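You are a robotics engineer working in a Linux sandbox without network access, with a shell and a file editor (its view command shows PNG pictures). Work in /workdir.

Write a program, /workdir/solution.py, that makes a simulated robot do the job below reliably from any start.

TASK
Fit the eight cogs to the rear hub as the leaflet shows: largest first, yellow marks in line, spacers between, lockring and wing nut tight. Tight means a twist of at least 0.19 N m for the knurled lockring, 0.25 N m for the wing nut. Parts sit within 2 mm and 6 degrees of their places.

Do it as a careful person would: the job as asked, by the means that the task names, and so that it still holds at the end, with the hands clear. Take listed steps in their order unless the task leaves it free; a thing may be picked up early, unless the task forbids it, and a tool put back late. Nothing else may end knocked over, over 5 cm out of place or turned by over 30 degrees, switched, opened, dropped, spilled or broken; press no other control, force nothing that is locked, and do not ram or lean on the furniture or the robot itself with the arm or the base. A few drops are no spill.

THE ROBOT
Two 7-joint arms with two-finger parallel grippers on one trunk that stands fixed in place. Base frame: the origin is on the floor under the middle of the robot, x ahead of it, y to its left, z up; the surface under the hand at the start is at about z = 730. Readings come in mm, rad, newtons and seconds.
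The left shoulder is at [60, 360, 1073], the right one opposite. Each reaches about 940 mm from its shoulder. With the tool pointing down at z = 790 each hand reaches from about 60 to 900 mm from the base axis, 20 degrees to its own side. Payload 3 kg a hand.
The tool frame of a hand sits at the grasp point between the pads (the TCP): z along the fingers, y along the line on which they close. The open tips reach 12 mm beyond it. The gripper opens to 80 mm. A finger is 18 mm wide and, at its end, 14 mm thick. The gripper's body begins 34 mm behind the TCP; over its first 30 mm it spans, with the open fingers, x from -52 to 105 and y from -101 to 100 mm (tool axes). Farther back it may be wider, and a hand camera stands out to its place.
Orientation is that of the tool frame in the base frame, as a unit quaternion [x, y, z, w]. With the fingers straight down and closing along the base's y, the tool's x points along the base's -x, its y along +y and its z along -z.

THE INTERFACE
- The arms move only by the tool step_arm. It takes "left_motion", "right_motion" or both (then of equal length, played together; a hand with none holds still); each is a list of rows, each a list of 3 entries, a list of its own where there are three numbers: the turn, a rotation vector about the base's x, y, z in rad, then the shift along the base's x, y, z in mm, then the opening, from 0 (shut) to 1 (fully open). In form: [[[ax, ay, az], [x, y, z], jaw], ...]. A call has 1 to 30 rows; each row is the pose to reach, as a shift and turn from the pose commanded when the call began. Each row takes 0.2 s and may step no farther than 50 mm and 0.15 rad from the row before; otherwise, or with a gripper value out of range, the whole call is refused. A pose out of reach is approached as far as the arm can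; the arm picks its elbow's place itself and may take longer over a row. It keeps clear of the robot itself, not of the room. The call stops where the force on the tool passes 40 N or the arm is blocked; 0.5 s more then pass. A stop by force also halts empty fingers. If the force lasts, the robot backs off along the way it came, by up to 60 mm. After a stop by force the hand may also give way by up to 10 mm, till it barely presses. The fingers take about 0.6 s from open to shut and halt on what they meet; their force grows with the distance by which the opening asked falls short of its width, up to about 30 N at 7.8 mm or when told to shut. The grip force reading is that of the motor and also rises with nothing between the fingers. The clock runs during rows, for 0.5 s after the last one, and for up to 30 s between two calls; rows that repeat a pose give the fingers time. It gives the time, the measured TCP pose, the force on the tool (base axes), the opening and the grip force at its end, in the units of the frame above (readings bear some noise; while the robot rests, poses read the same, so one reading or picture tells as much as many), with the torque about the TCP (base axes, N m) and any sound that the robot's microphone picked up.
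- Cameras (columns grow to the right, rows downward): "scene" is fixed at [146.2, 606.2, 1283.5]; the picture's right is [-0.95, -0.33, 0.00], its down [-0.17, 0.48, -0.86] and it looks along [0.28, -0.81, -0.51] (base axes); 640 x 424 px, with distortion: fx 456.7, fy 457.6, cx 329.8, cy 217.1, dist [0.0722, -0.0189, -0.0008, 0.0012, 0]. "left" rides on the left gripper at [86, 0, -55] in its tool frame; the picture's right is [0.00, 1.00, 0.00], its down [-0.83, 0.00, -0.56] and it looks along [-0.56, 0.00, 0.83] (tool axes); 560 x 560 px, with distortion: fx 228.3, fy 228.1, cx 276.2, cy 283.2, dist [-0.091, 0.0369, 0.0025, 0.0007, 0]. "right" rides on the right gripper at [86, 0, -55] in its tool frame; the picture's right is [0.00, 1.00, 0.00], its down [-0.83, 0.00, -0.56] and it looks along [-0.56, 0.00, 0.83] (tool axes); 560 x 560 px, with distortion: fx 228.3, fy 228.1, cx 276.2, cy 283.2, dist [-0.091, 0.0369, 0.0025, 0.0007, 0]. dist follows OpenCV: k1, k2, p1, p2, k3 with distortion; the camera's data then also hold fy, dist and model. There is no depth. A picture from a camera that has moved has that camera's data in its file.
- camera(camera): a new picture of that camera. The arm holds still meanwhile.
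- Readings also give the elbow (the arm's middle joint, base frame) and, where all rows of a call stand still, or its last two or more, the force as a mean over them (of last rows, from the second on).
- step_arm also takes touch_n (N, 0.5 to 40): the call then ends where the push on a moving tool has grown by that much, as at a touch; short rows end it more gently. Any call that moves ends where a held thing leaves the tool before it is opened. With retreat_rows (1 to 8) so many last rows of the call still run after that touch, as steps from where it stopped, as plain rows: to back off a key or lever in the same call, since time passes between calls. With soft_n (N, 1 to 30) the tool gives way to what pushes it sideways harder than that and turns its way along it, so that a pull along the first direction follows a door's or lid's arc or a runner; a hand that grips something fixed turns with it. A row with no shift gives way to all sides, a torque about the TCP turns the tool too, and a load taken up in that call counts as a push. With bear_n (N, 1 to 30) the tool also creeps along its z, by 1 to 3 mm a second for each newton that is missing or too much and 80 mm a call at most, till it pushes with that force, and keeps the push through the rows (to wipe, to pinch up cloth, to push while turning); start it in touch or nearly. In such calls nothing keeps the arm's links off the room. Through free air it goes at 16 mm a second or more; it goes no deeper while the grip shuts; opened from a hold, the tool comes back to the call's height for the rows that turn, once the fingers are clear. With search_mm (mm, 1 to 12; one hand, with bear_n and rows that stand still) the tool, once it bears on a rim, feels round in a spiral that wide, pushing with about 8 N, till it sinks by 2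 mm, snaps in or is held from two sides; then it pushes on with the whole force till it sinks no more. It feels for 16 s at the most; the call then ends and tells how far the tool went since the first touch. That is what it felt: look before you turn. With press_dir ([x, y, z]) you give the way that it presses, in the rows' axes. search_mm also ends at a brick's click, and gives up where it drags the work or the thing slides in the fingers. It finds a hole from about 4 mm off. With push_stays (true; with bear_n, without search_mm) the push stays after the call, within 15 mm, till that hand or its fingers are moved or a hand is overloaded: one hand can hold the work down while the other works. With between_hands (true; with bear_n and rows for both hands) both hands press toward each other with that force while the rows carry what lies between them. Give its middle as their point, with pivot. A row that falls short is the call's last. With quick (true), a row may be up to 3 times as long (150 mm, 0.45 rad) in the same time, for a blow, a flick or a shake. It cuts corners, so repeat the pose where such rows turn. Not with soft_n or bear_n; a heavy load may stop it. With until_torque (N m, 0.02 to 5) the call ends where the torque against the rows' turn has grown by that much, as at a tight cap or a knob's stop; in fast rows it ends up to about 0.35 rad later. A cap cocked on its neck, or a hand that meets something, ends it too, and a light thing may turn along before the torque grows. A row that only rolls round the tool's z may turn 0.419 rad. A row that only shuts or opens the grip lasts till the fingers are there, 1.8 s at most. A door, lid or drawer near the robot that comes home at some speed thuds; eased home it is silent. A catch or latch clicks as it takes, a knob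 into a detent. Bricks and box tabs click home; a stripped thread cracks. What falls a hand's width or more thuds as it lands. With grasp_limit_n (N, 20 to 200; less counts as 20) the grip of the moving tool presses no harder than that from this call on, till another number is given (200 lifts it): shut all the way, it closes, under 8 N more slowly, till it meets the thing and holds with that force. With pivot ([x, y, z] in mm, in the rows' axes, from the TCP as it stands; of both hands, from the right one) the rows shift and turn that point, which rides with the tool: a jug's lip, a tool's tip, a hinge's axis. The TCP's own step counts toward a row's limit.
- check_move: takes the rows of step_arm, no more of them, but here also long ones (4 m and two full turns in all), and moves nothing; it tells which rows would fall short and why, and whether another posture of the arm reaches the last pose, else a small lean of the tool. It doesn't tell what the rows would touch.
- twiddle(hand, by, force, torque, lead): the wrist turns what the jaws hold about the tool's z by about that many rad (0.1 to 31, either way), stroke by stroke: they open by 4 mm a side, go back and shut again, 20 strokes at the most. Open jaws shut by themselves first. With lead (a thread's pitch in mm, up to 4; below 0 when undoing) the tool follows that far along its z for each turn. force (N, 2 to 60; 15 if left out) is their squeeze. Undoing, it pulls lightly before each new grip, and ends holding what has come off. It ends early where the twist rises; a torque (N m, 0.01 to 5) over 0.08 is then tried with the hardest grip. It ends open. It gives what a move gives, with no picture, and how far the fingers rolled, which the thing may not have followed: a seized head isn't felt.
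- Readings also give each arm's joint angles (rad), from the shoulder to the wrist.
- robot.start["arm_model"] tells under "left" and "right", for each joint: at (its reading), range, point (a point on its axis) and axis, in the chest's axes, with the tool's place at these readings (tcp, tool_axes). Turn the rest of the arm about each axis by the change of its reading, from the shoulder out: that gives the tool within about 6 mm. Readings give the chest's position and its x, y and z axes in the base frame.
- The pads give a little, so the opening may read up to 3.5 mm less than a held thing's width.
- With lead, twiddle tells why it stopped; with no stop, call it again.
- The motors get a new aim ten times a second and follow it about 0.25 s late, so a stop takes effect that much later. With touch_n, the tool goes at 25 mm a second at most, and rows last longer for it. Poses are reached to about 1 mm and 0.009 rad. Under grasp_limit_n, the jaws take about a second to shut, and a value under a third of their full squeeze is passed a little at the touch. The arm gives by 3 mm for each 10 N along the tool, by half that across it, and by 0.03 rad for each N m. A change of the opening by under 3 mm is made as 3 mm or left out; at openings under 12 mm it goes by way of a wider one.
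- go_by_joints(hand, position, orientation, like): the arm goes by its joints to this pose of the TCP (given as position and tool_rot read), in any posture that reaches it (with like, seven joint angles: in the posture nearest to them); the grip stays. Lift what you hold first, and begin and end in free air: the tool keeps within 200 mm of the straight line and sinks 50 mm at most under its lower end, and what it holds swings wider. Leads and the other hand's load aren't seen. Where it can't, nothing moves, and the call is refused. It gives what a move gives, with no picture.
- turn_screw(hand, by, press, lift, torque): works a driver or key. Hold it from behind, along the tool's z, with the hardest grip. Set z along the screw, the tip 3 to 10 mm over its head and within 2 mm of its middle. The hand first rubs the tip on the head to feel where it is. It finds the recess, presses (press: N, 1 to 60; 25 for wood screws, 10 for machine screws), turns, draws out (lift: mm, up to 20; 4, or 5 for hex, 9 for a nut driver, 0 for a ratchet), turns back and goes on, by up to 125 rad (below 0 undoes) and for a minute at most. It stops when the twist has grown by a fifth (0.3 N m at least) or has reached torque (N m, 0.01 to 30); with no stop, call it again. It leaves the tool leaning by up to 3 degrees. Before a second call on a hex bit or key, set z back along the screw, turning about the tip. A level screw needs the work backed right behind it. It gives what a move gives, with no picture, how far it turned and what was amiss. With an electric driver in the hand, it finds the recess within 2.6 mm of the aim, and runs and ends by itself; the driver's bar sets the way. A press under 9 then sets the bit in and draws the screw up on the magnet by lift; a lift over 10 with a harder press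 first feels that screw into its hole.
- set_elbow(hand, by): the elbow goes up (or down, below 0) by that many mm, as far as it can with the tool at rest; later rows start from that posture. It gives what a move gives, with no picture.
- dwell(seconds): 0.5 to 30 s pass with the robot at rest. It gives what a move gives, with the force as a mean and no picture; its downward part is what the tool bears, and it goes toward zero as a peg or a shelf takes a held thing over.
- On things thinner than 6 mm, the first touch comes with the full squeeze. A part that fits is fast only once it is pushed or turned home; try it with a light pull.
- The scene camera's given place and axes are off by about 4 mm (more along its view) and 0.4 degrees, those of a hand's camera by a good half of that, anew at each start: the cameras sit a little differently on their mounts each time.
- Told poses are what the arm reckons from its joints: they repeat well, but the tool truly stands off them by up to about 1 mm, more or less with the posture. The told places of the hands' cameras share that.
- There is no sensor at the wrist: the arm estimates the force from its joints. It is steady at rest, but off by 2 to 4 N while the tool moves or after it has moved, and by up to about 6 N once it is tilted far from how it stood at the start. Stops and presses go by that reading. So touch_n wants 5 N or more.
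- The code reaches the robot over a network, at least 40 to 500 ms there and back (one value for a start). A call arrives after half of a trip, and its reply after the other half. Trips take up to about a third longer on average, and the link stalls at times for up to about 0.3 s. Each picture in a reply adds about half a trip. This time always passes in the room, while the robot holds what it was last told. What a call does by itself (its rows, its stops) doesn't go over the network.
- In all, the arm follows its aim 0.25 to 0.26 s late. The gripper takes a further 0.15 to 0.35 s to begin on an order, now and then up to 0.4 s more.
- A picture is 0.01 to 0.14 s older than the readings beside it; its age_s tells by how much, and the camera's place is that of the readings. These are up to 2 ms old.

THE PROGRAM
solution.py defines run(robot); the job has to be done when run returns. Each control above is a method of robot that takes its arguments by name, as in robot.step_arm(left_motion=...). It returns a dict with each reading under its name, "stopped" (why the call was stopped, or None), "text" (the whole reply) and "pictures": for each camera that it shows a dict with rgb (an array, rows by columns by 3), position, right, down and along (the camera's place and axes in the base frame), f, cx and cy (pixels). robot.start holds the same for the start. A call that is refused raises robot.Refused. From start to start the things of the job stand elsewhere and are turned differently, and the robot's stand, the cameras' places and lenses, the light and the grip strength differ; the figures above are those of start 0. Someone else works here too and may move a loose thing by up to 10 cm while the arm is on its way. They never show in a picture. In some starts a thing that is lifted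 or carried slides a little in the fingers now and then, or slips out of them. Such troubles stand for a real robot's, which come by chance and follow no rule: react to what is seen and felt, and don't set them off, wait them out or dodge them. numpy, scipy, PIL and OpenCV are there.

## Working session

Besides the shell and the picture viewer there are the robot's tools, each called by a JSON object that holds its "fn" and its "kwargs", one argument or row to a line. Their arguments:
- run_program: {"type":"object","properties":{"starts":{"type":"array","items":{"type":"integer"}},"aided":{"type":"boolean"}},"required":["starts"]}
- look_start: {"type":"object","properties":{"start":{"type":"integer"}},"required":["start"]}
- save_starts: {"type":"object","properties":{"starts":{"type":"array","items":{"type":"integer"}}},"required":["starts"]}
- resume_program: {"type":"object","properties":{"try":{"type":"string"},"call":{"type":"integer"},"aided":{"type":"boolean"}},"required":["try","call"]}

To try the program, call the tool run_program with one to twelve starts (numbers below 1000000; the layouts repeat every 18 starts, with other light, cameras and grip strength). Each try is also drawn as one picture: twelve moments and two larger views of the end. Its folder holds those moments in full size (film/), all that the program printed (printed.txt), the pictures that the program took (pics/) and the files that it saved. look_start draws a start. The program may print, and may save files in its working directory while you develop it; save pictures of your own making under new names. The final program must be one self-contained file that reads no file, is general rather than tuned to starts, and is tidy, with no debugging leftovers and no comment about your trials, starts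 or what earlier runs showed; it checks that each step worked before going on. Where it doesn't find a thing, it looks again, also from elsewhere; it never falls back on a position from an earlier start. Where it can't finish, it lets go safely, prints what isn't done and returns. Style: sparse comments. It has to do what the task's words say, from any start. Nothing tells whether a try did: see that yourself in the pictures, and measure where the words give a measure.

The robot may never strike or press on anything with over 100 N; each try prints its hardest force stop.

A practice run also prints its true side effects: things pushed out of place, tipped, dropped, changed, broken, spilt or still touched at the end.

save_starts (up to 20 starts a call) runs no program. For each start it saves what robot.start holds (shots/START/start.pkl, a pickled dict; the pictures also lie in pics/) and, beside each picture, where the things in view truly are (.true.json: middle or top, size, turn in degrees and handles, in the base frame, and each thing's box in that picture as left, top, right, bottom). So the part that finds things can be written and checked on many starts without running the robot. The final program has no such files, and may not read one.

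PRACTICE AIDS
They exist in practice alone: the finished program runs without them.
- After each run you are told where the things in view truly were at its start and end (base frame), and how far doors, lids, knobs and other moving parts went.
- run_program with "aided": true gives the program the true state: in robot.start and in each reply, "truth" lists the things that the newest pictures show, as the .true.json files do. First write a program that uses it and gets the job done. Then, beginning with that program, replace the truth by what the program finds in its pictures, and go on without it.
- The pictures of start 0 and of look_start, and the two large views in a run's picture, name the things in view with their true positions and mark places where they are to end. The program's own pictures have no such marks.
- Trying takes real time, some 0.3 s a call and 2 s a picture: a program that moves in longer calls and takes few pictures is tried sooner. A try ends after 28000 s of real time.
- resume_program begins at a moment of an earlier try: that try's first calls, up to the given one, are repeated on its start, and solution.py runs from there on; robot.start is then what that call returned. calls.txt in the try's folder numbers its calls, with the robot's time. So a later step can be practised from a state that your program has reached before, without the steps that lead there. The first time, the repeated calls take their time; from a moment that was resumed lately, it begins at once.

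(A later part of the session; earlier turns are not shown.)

```bash
cd /workdir; cat src/c_parts.py; cat src/z_log.py dev/exp4.py
```

```text
# ---------------------------------------------------------------- parts

TABLE = 730.0
MAT = TABLE + 9
BLOCK_TOP = TABLE + 23
FLANGE_TOP = TABLE + 98.5
FIRST_SEAT = TABLE + 105
FREEHUB_TOP = TABLE + 140.5
AXLE_TOP = TABLE + 176.5
OPEN = 80.0
CLEAR = 0.42  # the least quality of a sighting that counts
WORKSPACE = ((200, 800), (-620, 480))
TOOTH = ((0, 1.2, 1.5, 2.0, 2.5, 3.0, 3.5, 4.0, 4.5, 5.0, 5.5, 6.4),
         (1.45, 1.45, 0.8, -0.3, -1.4, -2.27, -2.9, -3.55, -3.9, -4.05, -4.17, -4.25))


class Part:
    """A ring with its origin in the middle. stand and seat: its height on the tray and on the hub."""
    teeth = 0
    holds = ((0, 9.0),)  # lean of the hand, and height of the TCP over the middle
    stroke = 0.0  # of threaded parts: rad to a stroke
    plain = 0.3  # the least quality with which it counts as seen on the hub

    def __init__(self, name, radius, bore, height, colour, stand, seat):
        self.name, self.radius, self.bore, self.height, self.colour = name, radius, bore, height, colour
        self.stand, self.seat = stand, seat
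        self.width = 2 * radius
        self.rims = (bore, radius)
        self.face = (bore + radius) / 2
        self.entry = (FREEHUB_TOP if bore > 8 else AXLE_TOP) + height / 2
        self.outline = circle(radius, height / 2, height) + circle(bore, height / 2, height, hole=True)
        if height > 5:
            self.outline += shaft(radius, 2 - height / 2, height / 2 - 1)

    def edges(self, pose):
        return self.outline

    def spins(self, pose):
        """The turns about the upright that a search has to tell apart."""
        return [0]

    def face_on(self, view, pose):
        """The pose, turned about its axis to what the picture shows."""
        return pose

    def looks_right(self, view, pose):
        return view.share(self.colour, pose.place(circle(self.face, self.height / 2).points))

    def lit_inside(self, view, pose):
        """1 if the middle is as light as the face, as with a peg in it; 0 if it is a dark bore."""
        middle, face = (view.lightness(pose.place(circle(r, self.height / 2).points)) for r in (2.5, self.face))
        return np.clip((middle / face - 0.62) / 0.22, 0, 1)

    def quality(self, view, pose):
        edges = self.edges(pose)
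        shape = (agreement(view, edges, pose) + match(view, edges, pose, np.zeros((1, 3)))[0]) / 2
        return shape * min(1.0, 0.2 + self.looks_right(view, pose))

    def guesses(self, views, area, z, fallen):
        spots = ring_spots(views, area, z + self.height / 2, self.rims, self.colour, self.face)
        return [Pose(raised(xy, z)) for xy in spots]

    def grip_yaws(self, pose):
        return pose.yaw + np.arange(0, 360, 15)

    def support(self, pose):
        """What it lies on in the tray, as upright cylinders (middle, radius, top)."""
        return []

    def bulk(self, pose):
        return [(pose.p, self.radius, pose.p[2] + self.height / 2)]


def bearing(view, colour, pose, radii, z, order=1):
    """Turn about the pose's axis toward a patch of colour, and the share of a circle that the patch takes."""
    angles = np.radians(np.arange(0, 360, 3))
    points = pose.place(np.vstack([arc(r, angles, z).points for r in radii]))
    phase = np.tile(np.exp(1j * order * angles), len(radii))
    mean = np.mean(phase * view.shows(colour, points) * view.sees(points))
    return np.degrees(np.angle(mean)) / order, abs(mean)


class Cog(Part):
    """x runs along the yellow mark."""

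    def __init__(self, teeth, seat):
        radius, pitch = 6.35 / np.sin(np.pi / teeth), 2 * np.pi / teeth
        super().__init__(f'{teeth}-tooth cog', radius + 1.45, 16.5, 1.6, STEEL, TABLE + 32, seat)
        self.teeth, self.width = teeth, 2 * self.radius * np.cos(np.radians(10))
        self.rims, self.face = (16.5,), 19.0
        self.holds = ((0, -8.8),) if self.width > OPEN else ((34, 7.5),) if seat < FREEHUB_TOP - 7 else ((0, 8.3),)

        def rim(a):
            return radius + np.interp(abs(wrap(a - np.pi / 2, pitch)) * radius, *TOOTH)
        flank = np.array([0.5, 1.75, 2.2, 2.7, 3.3, 4.2, 5.2]) / radius
        flank = np.hstack([-flank[::-1], flank, pitch / 2])
        splines = np.arange(9)[:, None] * 40.0
        self.outline = (arc(rim, (np.pi / 2 + np.arange(teeth)[:, None] * pitch + flank).ravel(), 0.8, 1.6)
                        + arc(16, np.radians(splines + [-3, 3]).ravel(), 0.8, 1.6, hole=True)
                        + arc(17, np.radians(splines + [14, 20, 26]).ravel(), 0.8, 1.6, hole=True))
        self.outline.points[:, :2] *= 1.025  # bright steel looks a little larger than it is

    def spins(self, pose):
        return np.arange(-3, 4) * 360 / self.teeth / 7

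    def yellowness(self, view, pose):
        """How yellow the face is toward each tooth's turn, against the rest of it."""
        angles = np.arange(self.teeth) * 2 * np.pi / self.teeth
        points = pose.place(np.vstack([arc(r, angles, 0.8).points for r in np.linspace(18, self.radius - 6.5, 4)]))
        green = view.tints(points)[:, 1].reshape(4, -1)
        return ((green - np.median(green)) * view.sees(points).reshape(4, -1)).mean(0)

    def face_on(self, view, pose):
        return Pose(pose.p, pose.R @ turn(Z, self.yellowness(view, pose).argmax() * 360 / self.teeth))

    def grip_yaws(self, pose):
        return pose.yaw + np.arange(0, 360, 10 if self.width > OPEN else 20)

    def support(self, pose):
        return [(pose.p, 20, pose.p[2] - 1), (pose.p, 15, pose.p[2] + 5)]


class Spacer(Part):
    """On the tray, x runs along the bar that it lies on."""

    def __init__(self, number, seat):
        super().__init__(f'spacer {number}', 21, 17.5, 3, RED, TABLE + 26.5, seat)
        self.holds = ((34, 7.5),) if seat < FREEHUB_TOP - 7 else ((0, 7.8),)

    def face_on(self, view, pose):
        return Pose(pose.p, pose.R @ turn(Z, bearing(view, WOOD, pose, (9, 12), -1.5, 2)[0]))

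    def support(self, pose):
        return [(p, 7, pose.p[2] - 1.5) for p in pose.place(lattice((-17, -6, 6, 17), [0], [0]))]


class Lockring(Part):
    """Once it is tight, the pads slide on its knurl."""
    holds = ((0, 9.5),)
    stroke, clear, lowest, twist, running = 4.6, 52, TABLE + 153.7, 0.2, {}


class Sleeve(Part):
    """It stands, or it lies with x up."""
    holds = ((20, 10.0), (34, 10.0), (50, 10.0), (0, 9.0))
    ends = np.radians(np.arange(-70, 71, 10))
    on_side = arc(9, ends, 9) + arc(9, ends, -9) + shaft(9, -8, 8) + shaft(9, -7, 7)

    def edges(self, pose):
        return self.on_side if toppled(pose) else self.outline

    def spins(self, pose):
        return np.arange(0, 180, 10) if toppled(pose) else [0]

    def looks_right(self, view, pose):
        if toppled(pose):
            back = pose.place(np.vstack([arc(9, self.ends[3:-3], z).points for z in (-4, 0, 4)]))
            shading = np.linalg.norm(sample(view.grain, view.project(back)[None])[0], axis=1) * view.sees(back)
            return view.share(STEEL, back) * min(shading.mean() / 0.55, 1) ** 2 - 0.3
        on_tray = pose.p[2] < BLOCK_TOP + 12
        return super().looks_right(view, pose) - on_tray * self.lit_inside(view, pose)

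    def guesses(self, views, area, z, fallen):
        spots = ring_spots(views, area, z, (9.5, 10.5), STEEL, 4.0) if fallen else []
        return super().guesses(views, area, z, fallen) + [Pose(raised(xy, z), turn(Y, -90)) for xy in spots]

    def grip_yaws(self, pose):
        return heading(pose.R[:, 2]) + np.array([0, 180]) if toppled(pose) else super().grip_yaws(pose)


class Washer(Part):
    holds = ((0, 4.0), (20, 5.0))
    plain = 0.56  # the top of the sleeve looks much like it

    def looks_right(self, view, pose):
        steel = super().looks_right(view, pose)
        if abs(pose.p[2] - MAT) < 4:
            return steel - view.share(WOOD, pose.place(circle(2.5, 1).points))
        return steel * (self.lit_inside(view, pose) if abs(pose.p[2] - self.stand) < 4 else 1)

    def support(self, pose):
        return [(pose.p, 7, pose.p[2] + 5)]


class WingNut(Part):
    """x runs along the wings."""
    holds = ((0, 8.5), (20, 11.0), (34, 11.0))
    stroke, clear, lowest, twist, running = np.pi, 68, TABLE + 177, 0.36, {'rate': 0.15, 'until_torque': 0.42}

    def face_on(self, view, pose):
        return Pose(pose.p, pose.R @ turn(Z, bearing(view, BRASS, pose, (15, 18, 21, 24), 9, 2)[0]))

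    def grip_yaws(self, pose):
        return pose.yaw + np.array([0, 180])

    def bulk(self, pose):
        return [(p, 10, pose.p[2] + 16) for p in pose.place(lattice((-18, 0, 18), [0], [0]))]


def toppled(pose):
    return lean(pose.R) > 60


COGS = [Cog(teeth, FIRST_SEAT + 4.6 * k) for k, teeth in enumerate((21, 19, 17, 16, 15, 14, 13, 12))]
SPACERS = [Spacer(k + 1, FIRST_SEAT + 2.3 + 4.6 * k) for k in range(7)]
LOCKRING = Lockring('lockring', 20.3, 10.2, 14, STEEL, MAT + 7, TABLE + 142)
SLEEVE = Sleeve('sleeve', 9, 5.1, 18, STEEL, MAT + 9, TABLE + 151.5)
WASHER = Washer('washer', 11, 5.2, 2, STEEL, TABLE + 22, TABLE + 161.5)
NUT = WingNut('wing nut', 10, 5, 12, BRASS, MAT + 6, TABLE + 168.5)
ORDER = [part for pair in zip(COGS, SPACERS) for part in pair] + [COGS[-1], LOCKRING, SLEEVE, WASHER, NUT]

# the hub's frame: origin on top of the freehub, x toward its yellow stripe
BLOCK = join([line(raised(a, BLOCK_TOP - FREEHUB_TOP), raised(b, BLOCK_TOP - FREEHUB_TOP), 28) for a, b in
              (((-45, -56), (-45, 56)), ((45, -56), (45, 56)), ((-41, 60), (41, 60)), ((-41, -60), (41, -60)))])
SPINDLE = (circle(14.25, 0, 10, hole=True) + circle(16.6, 0, 30) + circle(8, 2.5, 10) + shaft(17, -30, -1)
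           + circle(4.3, AXLE_TOP - FREEHUB_TOP) + circle(4.3, AXLE_TOP - FREEHUB_TOP) + shaft(5, 4, 34))
HUB = BLOCK + SPINDLE + circle(29, FLANGE_TOP - FREEHUB_TOP, 3)


# ---------------------------------------------------------------- finding things

def around(p, reach):
    return (int(p[0] - reach), int(p[0] + reach)), (int(p[1] - reach), int(p[1] + reach))


def overlap(area, other, margin=0):
    return tuple((max(a, c - margin), min(b, d + margin)) for (a, b), (c, d) in zip(area, other))


def plan(view, area, z):
    """The picture redrawn from above at height z, one pixel to the millimetre, and where it is valid."""
    xs, ys = np.meshgrid(*(np.arange(*side, dtype=np.float32) for side in area), indexing='ij')
    uv = view.project(np.dstack([xs, ys, np.full_like(xs, z)]))
    return sample(view.tone, uv, cv2.INTER_CUBIC), cv2.erode(sample(view.free, uv), np.ones((5, 5)))


def ring_map(views, area, z, rims, colour=None, face=0.0):
    """How well circles at height z, with a colour at the radius face, fit round each point of an area."""
    steps = span(int(max(*rims, face)) + 3, 1.0)
    offset = steps + 1j * steps[:, None]

    def band(radii):
        weight = sum(np.exp(-0.5 * ((abs(offset) - r) / 0.7) ** 2) for r in radii)
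        return (weight / weight.sum()).astype(np.float32)
    want = (band(rims) * np.exp(2j * np.angle(offset))).astype(np.complex64)
    field = seen = painted = 0
    for view in views:
        tone, valid = plan(view, area, z)
        field += edge_field(tone) * valid[..., None]
        seen += valid
        painted += valid if colour is None else valid * (colour_of(tint(tone) - view.mat) == colour)
    count = np.maximum(cv2.filter2D(seen, -1, band(rims)) + 0.3, 1)
    edges = cv2.filter2D(field[..., 0], -1, want.real) + cv2.filter2D(field[..., 1], -1, want.imag)
    return edges / count * np.minimum(0.1 + cv2.filter2D(painted, -1, band([face])) / count, 1)


def peaks(score, area, count, floor):
    tops = np.argwhere((score == cv2.dilate(score, np.ones((11, 11)))) & (score > floor))
    return tops[np.argsort(-score[tuple(tops.T)])][:count] + [area[0][0], area[1][0]]


def in_sight(view, p, radius):
    return view.sees(p + circle(radius).points).mean()


def best_view(views, p, radius):
    return max(views, key=lambda view: in_sight(view, p, radius) ** 2 / np.linalg.norm(view.pose.p - p))


def pin_down(view, part, pose, reach=3.0):
    """How well a part shows near a guess at the right height, and its pose."""
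    turns = [Pose(pose.p, turn(Z, spin) @ pose.R) for spin in part.spins(pose)]
    pose = hunt(view, part.edges(pose), turns, lattice(span(reach, 1), span(reach, 1), [0]))
    pose = fit([view], part.edges(pose), pose, (3, 3, 0, 0, 0, 5 if len(turns) > 1 else 0))
    pose = part.face_on(view, pose)
    return part.quality(view, pose), pose


@lru_cache(maxsize=8)
def ring_spots(views, area, z, rims, colour, face):
    return peaks(ring_map(views, area, z, rims, colour, face), area, 10, 0.12)


def sightings(views, part, area, fallen):
    """Quality and pose of whatever looks like the part, on its stand or fallen onto something."""
    heights = {part.stand} | {floor + part.height / 2 for floor in (MAT, TABLE, BLOCK_TOP) if fallen}
    guesses = [(best_view(views, pose.p, part.radius), pose)
               for z in heights for pose in part.guesses(tuple(views), area, z, fallen)]
    return [pin_down(view, part, pose) for view, pose in guesses if in_sight(view, pose.p, part.radius) > 0.55]


def allot(claims):
    """Settle claims of (quality, part, pose) so that each spot goes to one part."""
    spots, table = [], {}
    for quality, part, pose in sorted(claims, key=lambda claim: -claim[0]):
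        same = [k for k, (p, radius) in enumerate(spots) if apart(p, pose.p) < radius]
        if not same:
            spots.append((pose.p, max(part.radius, 14)))
        table.setdefault((ORDER.index(part), same[0] if same else len(spots) - 1), (quality, pose))
    worth = np.zeros((len(ORDER), len(spots)))
    for cell, (quality, _) in table.items():
        worth[cell] = quality - CLEAR / 2
    return {ORDER[cell[0]]: table[cell] for cell in zip(*linear_sum_assignment(-worth)) if cell in table}


def hub_spot(views, area):
    score = sum(ring_map(views, area, z, rims) for z, rims in
                ((FLANGE_TOP, (29,)), (FREEHUB_TOP, (14.25, 16.75)), (AXLE_TOP, (4.3,)), (TABLE + 47, (29,))))
    return raised(peaks(score, area, 1, -np.inf)[0], FREEHUB_TOP)


def hub_edges(mounted, coarse=False):
    edges = HUB if coarse else SPINDLE
    return join([edges] + [part.outline.lifted(part.seat - FREEHUB_TOP) for part in mounted[-3:]
                           if coarse or part.seat > FREEHUB_TOP])


def hub_solids(hub, mounted):
    fixed = [(29, TABLE + 44, TABLE + 47), (11, TABLE + 47, FLANGE_TOP), (29, FLANGE_TOP - 3, FLANGE_TOP),
             (16.5, FLANGE_TOP, FREEHUB_TOP), (4.9, FREEHUB_TOP, AXLE_TOP - 0.5)]
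    fitted = [(part.radius - (3 if part.teeth else 0), part.seat - part.height / 2, part.seat + part.height / 2)
              for part in mounted]
    return [(hub.p, *solid) for solid in fixed + fitted]


def mat_area(views):
    blue = 0
    for view in views:
        tone, valid = plan(view, WORKSPACE, MAT)
        blue += valid * (colour_of(tint(tone) - view.mat) == BLUE)
    patches, labels = cv2.connectedComponents(cv2.morphologyEx(np.uint8(blue > 0.5), cv2.MORPH_OPEN, np.ones((9, 9))))
    if patches < 2:
        return WORKSPACE
    inside = np.argwhere(labels == 1 + np.bincount(labels.ravel())[1:].argmax()) + [WORKSPACE[0][0], WORKSPACE[1][0]]
    return tuple(map(tuple, np.percentile(inside, (0.2, 99.8), axis=0).T.astype(int).tolist()))


def leaflet_foot(views, mat):
    """For places along y, the x at which the bare table behind the mat ends."""
    (_, edge), (first, last) = mat
    area = ((edge + 12, edge + 150), (first, last))
    covered = 0
    for view in views:
        tone, valid = plan(view, area, TABLE)
        covered += valid * np.where(colour_of(tint(tone) - view.mat) == WOOD, -1, 1)
    covered = cv2.blur(np.float32(covered >= 0), (15, 9)) > 0.6
    covered[-1] = True
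    foot = cv2.erode(np.float32(covered.argmax(0))[None], np.ones((1, 41)))[0]
    return np.arange(first, last), edge + 10 + foot


def mat_tint(views, centre):
    points = np.vstack([raised(centre, MAT) + circle(radius).points for radius in (75, 90, 105)])
    return np.median(np.vstack([view.tints(points)[view.sees(points) > 0] for view in views]), 0)


# ================================================================ dev
import pickle, time, traceback, builtins, functools
np.set_printoptions(suppress=True, linewidth=250, precision=1)
_log = open('log.txt', 'w')
_S = dict(call=0, t=0.0, depth=0, truth={}, part=None, job=None)
_looks = []
_T0 = time.time()
def print(*a, **k):
    builtins.print('%6.1f #%d' % (_S['t'], _S['call']) + ' ' * (1 + _S['depth']), *a, **k, file=_log); _log.flush()
def _fmt(v):
    if isinstance(v, Pose): return 'P(%.1f %.1f %.1f y%.1f l%.1f)' % (*v.p, v.yaw, lean(v.R))
    if isinstance(v, Part): return v.name
    if isinstance(v, Arm): return v.side
    if isinstance(v, Grip): return 'Grip(%s %s %s)' % (v.arm.side, _tool(v.tool), v.choice[1:])
    if isinstance(v, View): return 'v'
    if isinstance(v, (float, np.floating)): return '%.2f' % v
    if isinstance(v, (list, tuple)): return '[' + ','.join(_fmt(x) for x in v[:6]) + ']'
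    if callable(v): return 'f'
    return str(v)
def _tool(t):
    s, y = lean_and_yaw(t.R); return '%.1f %.1f %.1f y%.1f t%.1f' % (*t.p, y, np.degrees(np.linalg.norm(s)))
NAMES = {21: 'twenty-one', 19: 'nineteen', 17: 'seventeen', 16: 'sixteen', 15: 'fifteen', 14: 'fourteen', 13: 'thirteen', 12: 'twelve'}
def _key(part): return NAMES[part.teeth] if part.teeth else 'spacer' if part in SPACERS else part.name.split()[-1]
def _true(part, near=None):
    c = [t for t in _S.get('now', []) if _key(part) in t['name']]
    if near is not None: c = sorted(c, key=lambda t: np.linalg.norm(np.array(t['centre']) - near))[:1]
    return [(t['centre'], t['yaw'], t['tilt']) for t in c]
class _Robot:
    def __init__(s, r): s.r, s.start, s.Refused = r, r.start, r.Refused
    def __getattr__(s, name):
        def call(**k):
            _S['call'] += 1
            try: o = getattr(s.r, name)(**k)
            except s.r.Refused as e:
                print('REFUSED', name, str(e)[:200]); raise
            _S['t'] = o.get('time_s', _S['t'])
            if 'truth' in o: _S['now'] = o['truth']
            if name != 'camera':
                opts = {a: b for a, b in k.items() if not a.endswith('motion')}
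                for side in ('left', 'right'):
                    if side + '_motion' in k or k.get('hand') == side or name == 'dwell' and side == 'right':
                        t = Pose(o[side + '_position'], Rotation.from_quat(o[side + '_tool_rot']).as_matrix())
                        notes = [l[:150] for l in o['text'].split('\n') if l and not l.startswith(('left_', 'right_', 'time', 'chest', 'truth', 'left joints', 'right joints'))]
                        print('.', side[0], name[:4], len(k.get(side + '_motion', [])), _tool(t), 'w', o[side + '_width'], 'g', o[side + '_finger_force'], 'F', o[side + '_ft_force'], 'Tz', o[side + '_wrist_torque'][2],
                              'q', ' '.join('%.1f' % q for q in o[side + '_joint angles']), opts or '', notes or '')
            if _S['t'] > _S.get('limit', 1e9):
                _S['limit'] = 1e9; raise TimeoutError
            return o
        return call
def _trace(cls, name, after=None):
    f = getattr(cls, name)
    @functools.wraps(f)
    def g(self, *a, **k):
        t = time.process_time()
        print('>', name, *map(_fmt, a)); _S['depth'] += 1
        try: r = f(self, *a, **k)
        except Setback as e:
            _S['depth'] -= 1; print('!', name, e); raise
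        _S['depth'] -= 1
        print('<', name, _fmt(r), 'cpu %.1f' % (time.process_time() - t), *([after(self, r, *a)] if after else []))
        return r
    setattr(cls, name, g)
_look = Arm.look
def _look2(self):
    v = _look(self); j = _S['job']
    _looks.append(dict(call=_S['call'], side=self.side, p=self.tool.p, R=self.tool.R, width=self.width, mount=(self.eye.mount.p, self.eye.mount.R), mat=self.eye.mat.copy(),
                       hub=(j.hub.p, j.hub.R), mounted=[ORDER.index(p) for p in j.mounted], part=_S['part'], truth=_S.get('now'), by=[f.name for f in traceback.extract_stack()[-9:-1] if f.name not in ('g', 'look')]))
    pickle.dump(_looks, open('looks.pkl', 'wb'))
    print('look', self.side); return v
Arm.look = _look2
_pin = pin_down
def pin_down(view, part, pose, reach=3.0):
    q, p = _pin(view, part, pose, reach)
    if reach != 3.0: print('pin', part.name, '%.2f' % q, _fmt(p), 'true', _true(part, p.p))
    return q, p
_cal = Eye.calibrate
def _cal2(self, *a):
    _cal(self, *a); print('calibrate', self.mount.p - self.told.p)
Eye.calibrate = _cal2
def _stock(j, r, *a): return ' '.join('%s:%.2f(%.0f %.0f %.0f)' % (p.name[:2] + p.name[-1], j.clarity.get(p, 0), *j.places[p].p) for p in a[2] if p in j.places)
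#EXP
for _n in 'survey find_stripe search approach take line_up thread_on hand_over screw_down put_back see_on_hub is_on tap_down screw_further lower_pinched mount'.split() + globals().get('MORE', []):
    if hasattr(Job, _n): _trace(Job, _n)
_trace(Job, 'spot_hub', lambda j, r, v, *a: '%s agree %.2f' % (_fmt(j.hub), agreement(v[0], hub_edges(j.mounted), j.hub)))
_trace(Job, 'take_stock', _stock)
_trace(Job, 'in_hand', lambda j, r, v, part, *a: r and 'q %.2f true %s' % (part.quality(v, r), _true(part, r.p)))
_trace(Job, 'deep_enough', lambda j, r, arm, part, held: _fmt(arm.tool @ held))
_trace(Arm, 'let_go')
_fit_part = Job.fit_part
def _fit2(self, part):
    if part not in _S.get('only', ORDER): return
    _S['part'] = ORDER.index(part); print('=========', part.name, 'real %.0f' % (time.time() - _T0)); _fit_part(self, part)
Job.fit_part = _fit2
_init = Job.__init__
def _init2(self, robot): _init(self, robot); _S['job'] = self
Job.__init__ = _init2
_SLEEVES = [(309,-126),(371,99),(420,200),(653,-27),(265,-247),(578,-242),(695,-82),(658,-40),(491,113),(318,-201),(559,-31),(485,240),(516,124),(383,-237),(376,255),(395,-386),(542,93),(348,88)]
_run = run
def run(robot):
    s = [t for t in robot.start.get('truth', []) if t['name'].startswith('axle')]
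    _S['layout'] = int(np.argmin([np.hypot(s[0]['centre'][0] - x, s[0]['centre'][1] - y) for x, y in _SLEEVES])) if s else -1
    print('layout', _S['layout'])
    if 'setup' in globals(): setup(_S['layout'], robot)
    try: _run(_Robot(robot))
    except TimeoutError: print('time limit')
    except Exception: print(traceback.format_exc()); builtins.print('CRASH')
    print('real %.0f' % (time.time() - _T0)); print('end')
MORE = ['nip_up']
_chk = Job.see_on_hub
def _chk2(self, arm, part):
    q = [0]; f = part.quality
    part.quality = lambda v, p: q.append((f(v, p), p)) or q[-1][0]
    try: r = _chk(self, arm, part)
    finally: del part.quality
    print('CHECK', part.name, '%.2f dz %.1f' % (q[-1][0], q[-1][1].p[2] - part.seat), _true(part, q[-1][1].p)); return r
Job.see_on_hub = _chk2
```

```bash
cd /workdir; dev/lg 030_start78 392 450 230
```

```text
 700.3 #392 . l 4 454.2 3.8 771.5 y0.1 t0.1 w 39.6 g 35.2 F [-0.8, 1.0, -1.5] Tz -0.1 q7 0.9 
 701.8 #393 . l 4 454.2 3.2 940.4 y0.1 t0.1 w 39.6 g 34.6 F [-0.7, 1.4, -1.3] Tz -0.17 q7 0.8 
 704.0 #394 . l 8 650.2 -113.6 941.2 y-0.5 t0.3 w 39.6 g 34.7 F [0.1, 1.1, -0.9] Tz -0.06 q7 0.7 
 704.0 #395 < in_hand P(650.7 -113.6 931.7 y-0.5 l0.3) q 0.66 true []
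 704.0 #395 < spot_hub True P(580.4 -114.1 870.5 y-180.0 l0.0) agree 0.58
 706.4 #396 . l 7 579.7 -114.3 940.9 y0.1 t0.2 w 39.6 g 34.8 F [0.8, 0.7, 0.8] Tz -0.03 q7 0.8 
 706.4 #397 < in_hand P(580.2 -114.2 931.4 y0.1 l0.2) q 0.76 true []
 706.4 #397 < spot_hub True P(580.4 -114.3 870.3 y-179.9 l0.0) agree 0.55
 709.6 #398 . l 11 580.3 -114.3 889.5 y0.1 t0.2 w 39.6 g 34.7 F [-0.5, 0.1, 1.7] Tz 0.0 q7 0.8 {touch_n: 8} 
 710.6 #399 . l 2 580.0 -114.4 889.4 y0.1 t0.3 w 39.6 g 35.1 F [2.2, 0.4, 1.6] Tz -0.03 q7 0.8 
 720.4 #400 . l 3 580.4 -114.2 887.3 y-0.5 t0.5 w 39.6 g 35.2 F [0.6, 1.2, 2.0] Tz -0.06 q7 0.8 FEEL [0.1, 0.1, -0.2], STOP 3 (left hand): it sank and bears again, or is held from two sides]
 720.4 #400 < deep_enough True P(580.9 -114.1 877.8 y-0.5 l0.5)
 720.4 #400 > screw_down left lockring P(-0.5 0.1 9.5 y-180.0 l180.0)
 723.4 #401 . l 12 580.1 -113.9 886.7 y113.1 t0.5 w 39.6 g 35.2 F [-3.8, 2.0, -1.3] Tz 0.09 q7 -3.2 
 725.5 #402 . l 3 580.0 -114.0 886.7 y113.3 t0.5 w 51.8 g 0.0 F [0.3, 0.5, 1.2] Tz 0.11 q7 -3.2 
 725.5 #402 < let_go -0.02
 728.7 #403 . l 13 581.0 -114.1 886.7 y16.6 t0.6 w 51.8 g 0.1 F [-0.1, 0.4, 1.4] Tz -0.13 q7 1.1 
 732.4 #404 . l 13 580.0 -114.0 886.0 y113.6 t0.4 w 39.9 g 35.8 F [-4.2, 2.7, 2.3] Tz 0.0 q7 -3.2 
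 734.5 #405 . l 3 580.0 -114.0 886.0 y113.4 t0.4 w 51.8 g 0.1 F [0.6, 0.9, 1.8] Tz -0.03 q7 -3.2 
 734.5 #405 < let_go 0.03
 737.7 #406 . l 13 581.1 -115.0 886.1 y17.7 t0.6 w 51.8 g 0.1 F [0.0, 1.2, 0.5] Tz 0.01 q7 1.1 
 741.4 #407 . l 13 580.1 -113.7 884.9 y113.6 t0.6 w 39.9 g 36.0 F [-4.1, 3.9, 1.2] Tz 0.0 q7 -3.2 
 743.5 #408 . l 3 580.1 -113.7 884.9 y113.4 t0.6 w 51.8 g 0.1 F [0.1, 1.4, 1.1] Tz -0.01 q7 -3.2 
 743.5 #408 < let_go 0.01
 746.8 #409 . l 13 580.9 -115.2 885.6 y17.8 t0.5 w 51.8 g 0.0 F [0.0, 0.7, 0.5] Tz 0.0 q7 1.1 
 750.5 #410 . l 13 580.1 -114.1 884.5 y113.6 t0.6 w 39.9 g 35.6 F [-4.6, 2.8, -0.4] Tz 0.1 q7 -3.2 
 752.1 #411 . l 3 580.3 -114.8 885.1 y114.1 t0.6 w 51.8 g 0.0 F [-0.2, 1.1, 1.8] Tz -0.06 q7 -3.1 
 752.1 #411 < let_go 0.16
 755.4 #412 . l 13 581.2 -114.7 884.5 y18.2 t0.5 w 51.8 g 0.1 F [0.1, 1.0, -0.4] Tz 0.02 q7 1.1 
 759.0 #413 . l 13 580.4 -113.7 883.7 y113.7 t0.5 w 39.6 g 35.6 F [-3.8, 1.3, -0.3] Tz 0.11 q7 -3.2 
 761.1 #414 . l 3 580.4 -113.7 883.7 y113.5 t0.6 w 51.8 g 0.2 F [-0.6, 0.1, 0.0] Tz 0.08 q7 -3.2 
 761.1 #414 < let_go 0.03
 764.5 #415 . l 13 580.6 -114.9 884.0 y17.9 t0.5 w 51.8 g 0.2 F [0.1, 0.6, 1.0] Tz 0.0 q7 1.1 
 768.1 #416 . l 13 580.2 -113.9 883.1 y113.7 t0.4 w 39.6 g 35.9 F [-3.8, 2.9, -0.4] Tz 0.02 q7 -3.2 
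 770.2 #417 . l 3 580.2 -113.9 883.1 y113.3 t0.4 w 51.8 g 0.1 F [0.8, 1.8, -0.3] Tz -0.03 q7 -3.2 
 770.2 #417 < let_go 0.05
 773.4 #418 . l 13 580.4 -114.8 883.3 y17.8 t0.6 w 51.8 g 0.0 F [-0.9, 0.5, 0.1] Tz -0.02 q7 1.1 
 776.9 #419 . l 13 580.4 -114.8 883.1 y113.8 t0.6 w 39.6 g 35.7 F [-1.2, 0.7, 1.1] Tz 0.03 q7 -3.2 
 778.6 #420 . l 3 580.4 -114.8 883.1 y113.8 t0.6 w 51.8 g 0.1 F [-0.2, 1.7, 1.1] Tz 0.07 q7 -3.2 
 778.6 #420 < let_go -0.04
 781.8 #421 . l 13 581.1 -114.3 883.9 y18.1 t0.6 w 51.8 g 0.1 F [-1.5, 1.4, 0.0] Tz -0.08 q7 1.1 
 785.6 #422 . l 13 580.3 -114.0 883.1 y113.6 t0.7 w 39.9 g 35.7 F [-3.9, 3.0, 1.0] Tz 0.06 q7 -3.2 
 787.6 #423 . l 3 580.2 -114.0 883.1 y113.4 t0.7 w 51.8 g 0.0 F [0.4, 0.9, 0.8] Tz 0.02 q7 -3.2 
 787.6 #423 < let_go 0.04
 791.1 #424 . l 13 580.7 -114.6 883.9 y17.9 t0.5 w 51.8 g 0.1 F [0.5, 1.3, -1.5] Tz 0.07 q7 1.1 
 794.9 #425 . l 13 580.7 -114.7 883.8 y114.7 t0.6 w 39.6 g 32.7 F [-1.5, 0.7, -0.9] Tz 0.37 q7 -3.1 
 796.5 #426 . l 3 580.7 -114.7 883.8 y114.2 t0.6 w 51.8 g 0.0 F [-0.4, 0.1, -1.1] Tz -0.11 q7 -3.1 
 796.5 #426 < let_go 0.48
 799.8 #427 . l 13 580.2 -115.1 883.5 y17.9 t0.5 w 51.8 g 0.1 F [-0.8, 0.3, 0.5] Tz -0.01 q7 1.1 
 804.1 #428 . l 13 585.5 -104.0 890.5 y114.9 t1.1 w 0.0 g 28.9 F [-5.1, 11.4, 3.5] Tz 0.08 q7 -3.1 [STOP 13 (left hand): the held thing left the tool]
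 804.1 #428 ! screw_down it slipped out of the fingers
 804.1 #428 ! mount it slipped out of the fingers
 804.1 #428 lockring: it slipped out of the fingers
 806.4 #429 . l 3 585.7 -101.0 889.8 y114.7 t1.0 w 11.9 g 0.0 F [-4.9, 9.0, 1.0] Tz 0.06 q7 -3.1 
 808.0 #430 . l 5 584.4 -108.6 951.0 y114.9 t0.9 w 11.9 g 0.0 F [-0.4, 0.3, -0.1] Tz 0.07 q7 -3.2 
 809.3 #431 . r 3 581.5 -449.4 979.9 y-90.2 t34.0 w 79.9 g 0.1 F [-0.3, 1.4, 1.5] Tz 0.01 q7 0.9 
 810.1 #432 . r 1 581.5 -449.4 979.9 y-90.2 t34.0 w 79.9 g 0.1 F [-0.4, 1.6, 1.4] Tz -0.01 q7 0.9 
 810.1 #432 > is_on lockring
 810.1 #432 > see_on_hub left lockring
 814.8 #433 . l 20 582.0 -52.3 950.5 y-87.1 t15.6 w 79.5 g 0.1 F [-1.5, 1.0, 0.4] Tz -0.02 q7 -0.8 
 819.5 #434 . l 20 581.1 3.9 950.0 y70.7 t32.4 w 79.5 g 0.1 F [-0.3, 1.1, 0.6] Tz -0.2 q7 1.2 
 820.8 #435 . l 3 580.3 10.2 950.0 y90.0 t34.0 w 79.5 g 0.1 F [0.9, 1.5, -0.3] Tz -0.19 q7 1.5 
 822.2 #436 . l 4 580.7 10.8 896.4 y89.9 t33.9 w 79.5 g 0.0 F [0.4, 2.5, 1.6] Tz 0.11 q7 1.4 
 822.2 #437 < spot_hub True P(590.5 -116.6 870.5 y-179.9 l0.0) agree 0.52
 822.2 #437 CHECK lockring 0.62 dz 0.2 []
 822.2 #437 < see_on_hub P(590.6 -116.6 872.2 y-179.9 l0.0)
 822.2 #437 < is_on True
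 822.2 #437 ========= sleeve real 4129
 823.7 #438 . l 2 580.4 10.3 950.4 y89.9 t33.8 w 79.5 g 0.1 F [0.5, 2.5, 0.5] Tz -0.2 q7 1.5 
 825.8 #439 . l 7 590.6 208.9 979.5 y89.7 t33.9 w 79.5 g 0.0 F [-1.7, 3.1, 0.4] Tz 0.09 q7 1.2 
 828.2 #440 . r 9 695.7 -82.0 949.8 y-29.9 t20.2 w 32.3 g 0.1 F [-1.0, 0.7, 0.5] Tz -0.06 q7 0.8 
 830.1 #441 . r 6 695.5 -81.9 800.1 y-30.1 t19.9 w 32.3 g 0.1 F [-1.3, 0.8, 1.3] Tz -0.02 q7 0.8 
 830.1 #442 pin sleeve 0.75 P(695.5 -82.4 748.0 y-0.0 l0.0) true []
 830.1 #442 < approach Grip(right 696.3 -82.8 758.0 y-30.0 t20.0 ((20, 10.0), 0))
 832.8 #443 . r 9 696.8 -82.5 757.8 y-30.0 t20.0 w 32.3 g 0.1 F [-0.1, 1.8, 1.8] Tz -0.02 q7 0.8 {touch_n: 8} 
 835.0 #444 . r 3 696.9 -82.5 757.9 y-30.0 t20.0 w 17.2 g 17.5 F [0.0, 1.7, 1.9] Tz -0.03 q7 0.8 {grasp_limit_n: 20} 
 836.3 #445 . r 3 696.9 -82.5 757.9 y-30.0 t20.0 w 17.2 g 35.9 F [0.0, 1.5, 2.0] Tz -0.01 q7 0.8 {grasp_limit_n: 200} 
 837.7 #446 . r 4 696.3 -82.4 774.3 y-30.0 t20.0 w 17.2 g 35.4 F [-0.2, 1.8, 0.5] Tz -0.09 q7 0.8 
 839.2 #447 . r 4 696.4 -82.3 943.2 y-30.0 t20.0 w 17.2 g 36.1 F [-0.8, 1.2, 0.3] Tz -0.06 q7 0.8 
 841.9 #448 . r 10 590.4 -188.2 943.2 y-89.8 t19.8 w 17.2 g 36.4 F [0.0, 1.0, 1.6] Tz 0.08 q7 1.4 
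 841.9 #449 < in_hand P(590.3 -187.1 933.2 y-59.7 l0.2) q 0.53 true []
 841.9 #449 < spot_hub True P(590.9 -117.4 870.5 y-179.9 l0.0) agree 0.56
 844.2 #450 . r 7 591.5 -118.3 943.9 y-90.2 t20.3 w 17.2 g 35.8 F [-0.4, 1.7, 0.5] Tz 0.05 q7 1.6 
```

```bash
cd /workdir; dev/lg 030_start79 398 470 230
```

```text
 662.4 #398 . l 4 441.0 85.1 771.7 y-0.3 t0.1 w 40.0 g 36.1 F [0.8, 1.1, 0.9] Tz -0.07 q7 0.8 
 663.8 #399 . l 4 440.5 85.5 940.2 y-0.3 t0.2 w 40.0 g 35.4 F [0.7, 0.7, 1.2] Tz 0.38 q7 0.6 
 666.0 #400 . l 8 652.6 -16.1 941.7 y0.2 t0.4 w 40.0 g 36.0 F [0.5, 0.4, 0.8] Tz 0.2 q7 0.7 
 666.0 #401 < in_hand P(652.5 -16.0 932.2 y0.2 l0.4) q 0.73 true []
 666.0 #401 < spot_hub True P(580.8 -15.5 870.5 y-179.7 l0.0) agree 0.49
 668.3 #402 . l 7 580.3 -15.4 941.6 y0.1 t0.2 w 40.0 g 36.1 F [0.4, 1.1, 1.2] Tz 0.13 q7 0.7 
 668.3 #403 < in_hand P(580.1 -15.3 932.1 y0.1 l0.2) q 0.82 true []
 668.3 #403 < spot_hub True P(580.7 -15.5 870.5 y-179.7 l0.0) agree 0.47
 671.5 #404 . l 11 581.0 -15.3 888.7 y-0.3 t0.3 w 40.0 g 35.6 F [2.0, 2.1, 0.8] Tz 0.32 q7 0.7 {touch_n: 8} 
 672.5 #405 . l 2 581.0 -15.3 888.7 y0.1 t0.2 w 40.0 g 35.3 F [-0.3, 3.1, 0.0] Tz 0.21 q7 0.7 
 689.7 #406 . l 3 580.6 -15.5 888.5 y1.5 t0.6 w 40.0 g 36.2 F [-2.1, 2.5, 7.0] Tz 0.08 q7 0.8 FEEL [-0.4, -0.2, -0.1]]
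 689.7 #406 < deep_enough True P(580.5 -15.4 879.0 y1.5 l0.6)
 689.7 #406 > screw_down left lockring P(0.2 0.1 9.5 y180.0 l180.0)
 692.8 #407 . l 12 580.0 -14.9 887.7 y117.6 t0.6 w 40.0 g 36.0 F [-3.1, 4.4, 6.6] Tz 0.24 q7 -3.1 
 694.9 #408 . l 3 579.9 -14.8 887.7 y117.5 t0.7 w 51.8 g 0.0 F [1.1, 0.4, 0.6] Tz 0.21 q7 -3.1 
 694.9 #408 < let_go 0.03
 698.1 #409 . l 13 580.6 -15.7 885.4 y21.6 t0.5 w 51.8 g 0.0 F [-0.1, 0.3, 0.9] Tz 0.3 q7 1.1 
 701.7 #410 . l 13 580.1 -15.4 884.5 y119.5 t0.8 w 40.0 g 37.0 F [0.9, 0.2, 0.7] Tz 0.16 q7 -3.1 
 703.3 #411 . l 3 580.5 -15.3 885.0 y119.5 t0.3 w 51.8 g 0.0 F [-0.6, 1.9, 2.0] Tz 0.18 q7 -3.1 
 703.3 #411 < let_go -0.02
 706.7 #412 . l 13 580.2 -15.9 884.5 y23.2 t0.7 w 51.8 g 0.1 F [0.2, 0.4, 0.4] Tz 0.12 q7 1.1 
 711.2 #413 . l 13 580.5 -15.2 883.3 y120.3 t0.6 w 40.0 g 37.3 F [0.5, 1.6, -1.4] Tz 0.08 q7 -3.1 
 713.4 #414 . l 3 580.0 -15.4 884.2 y120.3 t0.6 w 51.8 g 0.0 F [0.6, 2.2, 0.6] Tz 0.14 q7 -3.1 
 713.4 #414 < let_go -0.06
 716.7 #415 . l 13 580.3 -16.0 883.9 y24.1 t0.7 w 51.8 g 0.0 F [0.9, 2.1, 1.3] Tz 0.07 q7 1.1 
 720.9 #416 . l 13 580.0 -15.3 882.8 y120.1 t0.7 w 40.0 g 36.7 F [-0.4, 0.3, 1.4] Tz 0.11 q7 -3.1 
 723.0 #417 . l 3 580.0 -15.5 883.5 y120.1 t0.7 w 51.8 g 0.0 F [0.1, 0.6, 2.4] Tz 0.12 q7 -3.1 
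 723.0 #417 < let_go -0.01
 726.3 #418 . l 13 579.4 -15.7 882.9 y24.0 t0.7 w 51.8 g 0.0 F [-0.7, -0.2, 1.6] Tz 0.23 q7 1.1 
 729.9 #419 . l 13 579.9 -15.2 882.4 y120.3 t0.6 w 39.6 g 36.7 F [0.0, -0.1, 1.8] Tz 0.32 q7 -3.1 
 731.3 #420 . l 3 579.9 -15.2 882.4 y120.3 t0.6 w 51.8 g 0.1 F [-0.3, 0.9, 1.5] Tz 0.33 q7 -3.1 
 731.3 #420 < let_go -0.01
 734.5 #421 . l 13 580.3 -15.6 882.0 y24.3 t0.7 w 51.8 g 0.1 F [0.3, 0.6, 1.2] Tz 0.01 q7 1.1 
 738.9 #422 . l 13 580.2 -15.2 881.3 y120.2 t0.7 w 40.0 g 37.4 F [0.3, 0.2, -1.1] Tz 0.01 q7 -3.1 
 741.1 #423 . l 3 580.1 -15.3 882.1 y120.2 t0.7 w 51.8 g 0.0 F [1.6, 2.0, 2.2] Tz -0.08 q7 -3.1 
 741.1 #423 < let_go 0.09
 744.3 #424 . l 13 580.0 -15.0 881.1 y24.4 t0.7 w 51.8 g 0.0 F [0.5, 1.3, 1.8] Tz 0.16 q7 1.1 
 747.9 #425 . l 13 580.0 -15.3 881.0 y120.3 t0.5 w 40.0 g 37.0 F [1.4, 2.1, 1.1] Tz 0.12 q7 -3.1 
 749.5 #426 . l 3 580.1 -15.4 881.4 y120.3 t0.5 w 51.8 g 0.1 F [0.1, 0.6, 1.2] Tz 0.16 q7 -3.1 
 749.5 #426 < let_go -0.04
 752.8 #427 . l 13 579.6 -15.4 880.7 y24.2 t0.8 w 51.8 g 0.0 F [-0.1, 0.2, 1.8] Tz 0.23 q7 1.1 
 756.4 #428 . l 13 580.2 -15.0 881.0 y120.3 t0.4 w 39.6 g 37.2 F [0.8, 0.6, 1.2] Tz 0.18 q7 -3.1 
 758.0 #429 . l 3 580.2 -15.0 881.0 y120.1 t0.4 w 51.8 g 0.0 F [0.5, 0.5, 1.2] Tz 0.2 q7 -3.1 
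 758.0 #429 < let_go -0.02
 761.2 #430 . l 13 580.2 -15.3 881.1 y23.9 t0.6 w 51.8 g 0.2 F [0.3, 2.3, 1.4] Tz 0.16 q7 1.1 
 765.0 #431 . l 13 579.6 -15.9 881.2 y120.9 t0.2 w 40.0 g 32.9 F [-1.1, 0.3, 3.4] Tz 0.56 q7 -3.1 
 766.4 #432 . l 3 580.2 -15.4 881.0 y120.0 t0.3 w 51.8 g 0.1 F [0.1, 0.6, 1.5] Tz 0.09 q7 -3.1 
 766.4 #432 < let_go 0.47
 769.6 #433 . l 13 580.1 -15.1 880.8 y24.2 t0.8 w 51.8 g 0.0 F [0.5, 2.7, 1.3] Tz 0.21 q7 1.1 
 772.8 #434 . l 13 570.0 -30.0 891.5 y-144.6 t0.7 w 0.0 g 28.6 F [-5.7, -3.1, 1.5] Tz 0.14 q7 -1.6 [STOP 9 (left hand): the held thing left the tool]
 772.8 #434 ! screw_down it slipped out of the fingers
 772.8 #434 ! mount it slipped out of the fingers
 772.8 #434 lockring: it slipped out of the fingers
 774.9 #435 . l 3 566.6 -33.0 890.6 y-144.9 t0.7 w 11.9 g 0.0 F [-5.1, -4.7, 2.2] Tz 0.22 q7 -1.6 
 776.4 #436 . l 4 574.4 -26.9 951.4 y-144.3 t0.6 w 11.9 g 0.0 F [-0.5, 0.7, -0.1] Tz 0.1 q7 -1.6 
 777.6 #437 . r 3 580.0 -349.6 980.4 y-89.7 t34.0 w 79.6 g 0.1 F [0.2, 0.9, 1.8] Tz -0.03 q7 1.0 
 778.4 #438 . r 1 580.0 -349.6 980.4 y-89.7 t34.0 w 79.6 g 0.1 F [0.1, 1.0, 1.6] Tz -0.03 q7 1.0 
 778.4 #438 > is_on lockring
 778.4 #438 > see_on_hub left lockring
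 783.0 #439 . l 20 578.1 64.3 950.5 y13.4 t22.5 w 79.9 g 0.0 F [1.3, 0.3, 2.6] Tz 0.22 q7 0.4 
 785.6 #440 . l 10 580.3 109.4 949.4 y90.3 t34.2 w 79.9 g 0.0 F [0.1, 0.5, 1.5] Tz 0.12 q7 1.3 
 787.1 #441 . l 4 580.8 109.4 897.6 y89.6 t33.8 w 79.9 g 0.0 F [0.3, 0.3, 2.0] Tz 0.22 q7 1.2 
 787.1 #442 < spot_hub True P(578.7 -15.0 870.5 y177.2 l0.0) agree 0.51
 787.1 #442 CHECK lockring 0.63 dz 0.9 []
 787.1 #442 < see_on_hub P(578.8 -14.8 872.9 y177.2 l0.0)
 787.1 #442 < is_on True
 787.1 #442 ========= sleeve real 4985
 788.6 #443 . l 2 580.4 109.7 949.5 y89.7 t33.7 w 79.9 g 0.0 F [0.5, 0.3, 1.9] Tz 0.18 q7 1.3 
 790.4 #444 . l 6 578.9 251.3 980.0 y89.6 t33.8 w 79.9 g 0.0 F [-0.6, -0.1, 1.5] Tz 0.29 q7 1.1 
 794.3 #445 . r 16 657.2 -45.9 950.6 y27.2 t32.6 w 33.1 g 0.0 F [1.0, 0.0, -0.6] Tz 0.1 q7 0.1 [right hand out of reach, approached as far as the arm can: row 16 (row 16: the arm is stretched; short by 8.0 mm and 0.052 rad)]
 796.0 #446 . r 6 655.8 -41.3 818.1 y29.7 t33.8 w 33.1 g 0.0 F [0.1, 0.8, -0.1] Tz 0.42 q7 0.0 [right hand out of reach, approached as far as the arm can: row 4 (row 4: the arm is stretched; short by 19.0 mm and 0.017 rad)]
 796.0 #446 ! approach the arm was held up
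 796.0 #446 ! mount the arm was held up
 796.0 #446 sleeve: the arm was held up
 797.2 #447 . l 3 579.0 250.9 979.9 y89.6 t33.8 w 79.9 g 0.0 F [0.5, 0.9, 0.4] Tz 0.09 q7 1.1 
 798.0 #448 . l 1 579.0 250.9 979.9 y89.6 t33.8 w 79.9 g 0.1 F [0.5, 1.1, 0.4] Tz 0.08 q7 1.1 
 799.7 #449 . r 3 655.7 -41.2 819.2 y29.7 t33.8 w 45.4 g 0.0 F [0.1, 0.6, -0.1] Tz 0.34 q7 0.0 
 801.9 #450 . r 9 653.9 -41.9 927.3 y29.7 t33.6 w 45.4 g 0.1 F [2.1, 0.4, -1.4] Tz 0.02 q7 0.0 [right hand out of reach, approached as far as the arm can: row 8 (row 8: the arm is stretched; short by 8.0 mm and 0.0 rad)]
 803.4 #451 . r 5 656.5 -39.7 822.4 y30.2 t33.7 w 33.1 g 0.1 F [1.9, 1.7, -0.2] Tz 0.28 q7 -0.0 [right hand out of reach, approached as far as the arm can: row 3 (row 3: the arm is stretched; short by 21.0 mm and 0.0 rad)]
 803.4 #451 ! approach the arm was held up
 803.4 #451 ! mount the arm was held up
 803.4 #451 sleeve: the arm was held up
 804.6 #452 . l 3 579.1 251.0 980.0 y89.6 t33.8 w 79.9 g 0.0 F [0.7, 0.6, 2.4] Tz 0.1 q7 1.1 
 805.4 #453 . l 1 579.1 251.0 980.0 y89.6 t33.8 w 79.9 g 0.0 F [0.8, 0.6, 2.3] Tz 0.1 q7 1.1 
 807.0 #454 . r 3 656.6 -40.1 822.0 y30.3 t33.6 w 45.4 g 0.1 F [1.4, 1.4, -0.6] Tz 0.29 q7 -0.0 
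 809.2 #455 . r 9 654.9 -40.9 921.3 y30.3 t33.5 w 45.4 g 0.1 F [1.1, 1.9, -0.9] Tz 0.36 q7 -0.0 [right hand out of reach, approached as far as the arm can: row 8 (row 8: the arm is stretched; short by 14.0 mm and 0.0 rad)]
 810.7 #456 . r 5 656.6 -40.6 819.2 y29.7 t33.6 w 33.1 g 0.1 F [0.9, 0.9, -1.3] Tz 0.22 q7 -0.0 [right hand out of reach, approached as far as the arm can: row 3 (row 3: the arm is stretched; short by 21.0 mm and 0.0 rad)]
 810.7 #456 ! approach the arm was held up
 810.7 #456 ! mount the arm was held up
 810.7 #456 sleeve: the arm was held up
 811.9 #457 . l 3 579.1 251.0 980.0 y89.6 t33.8 w 79.9 g 0.2 F [0.1, 1.0, 0.0] Tz 0.19 q7 1.1 
 812.7 #458 . l 1 579.1 251.0 980.0 y89.6 t33.8 w 79.9 g 0.1 F [0.1, 1.0, 0.0] Tz 0.2 q7 1.1 
 814.4 #459 . r 3 656.8 -40.8 819.9 y29.7 t33.6 w 45.4 g 0.1 F [0.8, 1.1, -0.8] Tz 0.24 q7 -0.0 
 816.6 #460 . r 9 654.9 -41.4 928.0 y29.6 t33.4 w 45.4 g 0.0 F [0.9, 0.9, -0.1] Tz 0.21 q7 -0.0 [right hand out of reach, approached as far as the arm can: row 8 (row 8: the arm is stretched; short by 8.0 mm and 0.0 rad)]
 818.2 #461 . r 5 656.9 -39.9 821.5 y30.2 t33.8 w 33.1 g 0.0 F [0.3, 2.7, 0.6] Tz 0.2 q7 -0.0 [right hand out of reach, approached as far as the arm can: row 3 (row 3: the arm is stretched; short by 22.0 mm and 0.0 rad)]
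 818.2 #461 ! approach the arm was held up
 818.2 #461 ! mount the arm was held up
 818.2 #461 sleeve: the arm was held up
 819.6 #462 . l 3 579.1 251.0 980.0 y89.6 t33.8 w 79.9 g 0.0 F [-0.4, 0.8, 2.4] Tz 0.31 q7 1.1 
 820.4 #463 . l 1 579.1 251.0 980.0 y89.6 t33.8 w 79.9 g 0.0 F [-0.4, 0.8, 2.3] Tz 0.32 q7 1.1 
 822.0 #464 . r 3 656.8 -40.0 821.4 y30.2 t33.7 w 45.4 g 0.1 F [0.6, 2.4, 0.7] Tz 0.17 q7 -0.0 
 824.2 #465 . r 9 655.0 -41.4 928.4 y30.1 t33.4 w 45.4 g 0.0 F [0.2, 2.3, -1.6] Tz 0.17 q7 -0.0 [right hand out of reach, approached as far as the arm can: row 8 (row 8: the arm is stretched; short by 8.0 mm and 0.0 rad)]
 825.9 #466 . r 5 656.2 -39.7 811.4 y30.3 t33.6 w 33.1 g 0.0 F [0.9, 2.6, -0.4] Tz 0.1 q7 -0.0 [right hand out of reach, approached as far as the arm can: row 3 (row 3: the arm is stretched; short by 11.0 mm and 0.0 rad)]
 825.9 #466 ! approach the arm was held up
 825.9 #466 ! mount the arm was held up
 825.9 #466 sleeve: the arm was held up
 827.1 #467 . l 3 579.1 251.0 980.0 y89.6 t33.8 w 79.9 g 0.0 F [-0.1, 1.1, 1.3] Tz 0.34 q7 1.1 
 828.0 #468 . l 1 579.1 251.0 980.0 y89.6 t33.8 w 79.9 g 0.1 F [-0.2, 1.2, 1.3] Tz 0.34 q7 1.1 
 829.4 #469 . r 3 656.3 -39.5 810.9 y30.0 t33.6 w 45.4 g 0.1 F [0.7, 2.2, 0.0] Tz 0.1 q7 -0.0 
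 831.8 #470 . r 10 655.0 -41.2 929.0 y30.0 t33.4 w 45.4 g 0.0 F [1.0, 0.7, 0.3] Tz 0.06 q7 -0.0 [right hand out of reach, approached as far as the arm can: row 9 (row 9: the arm is stretched; short by 7.0 mm and 0.0 rad)]
 831.8 #470 Not fitted (the sleeve kept failing): sleeve, washer, wing nut
```

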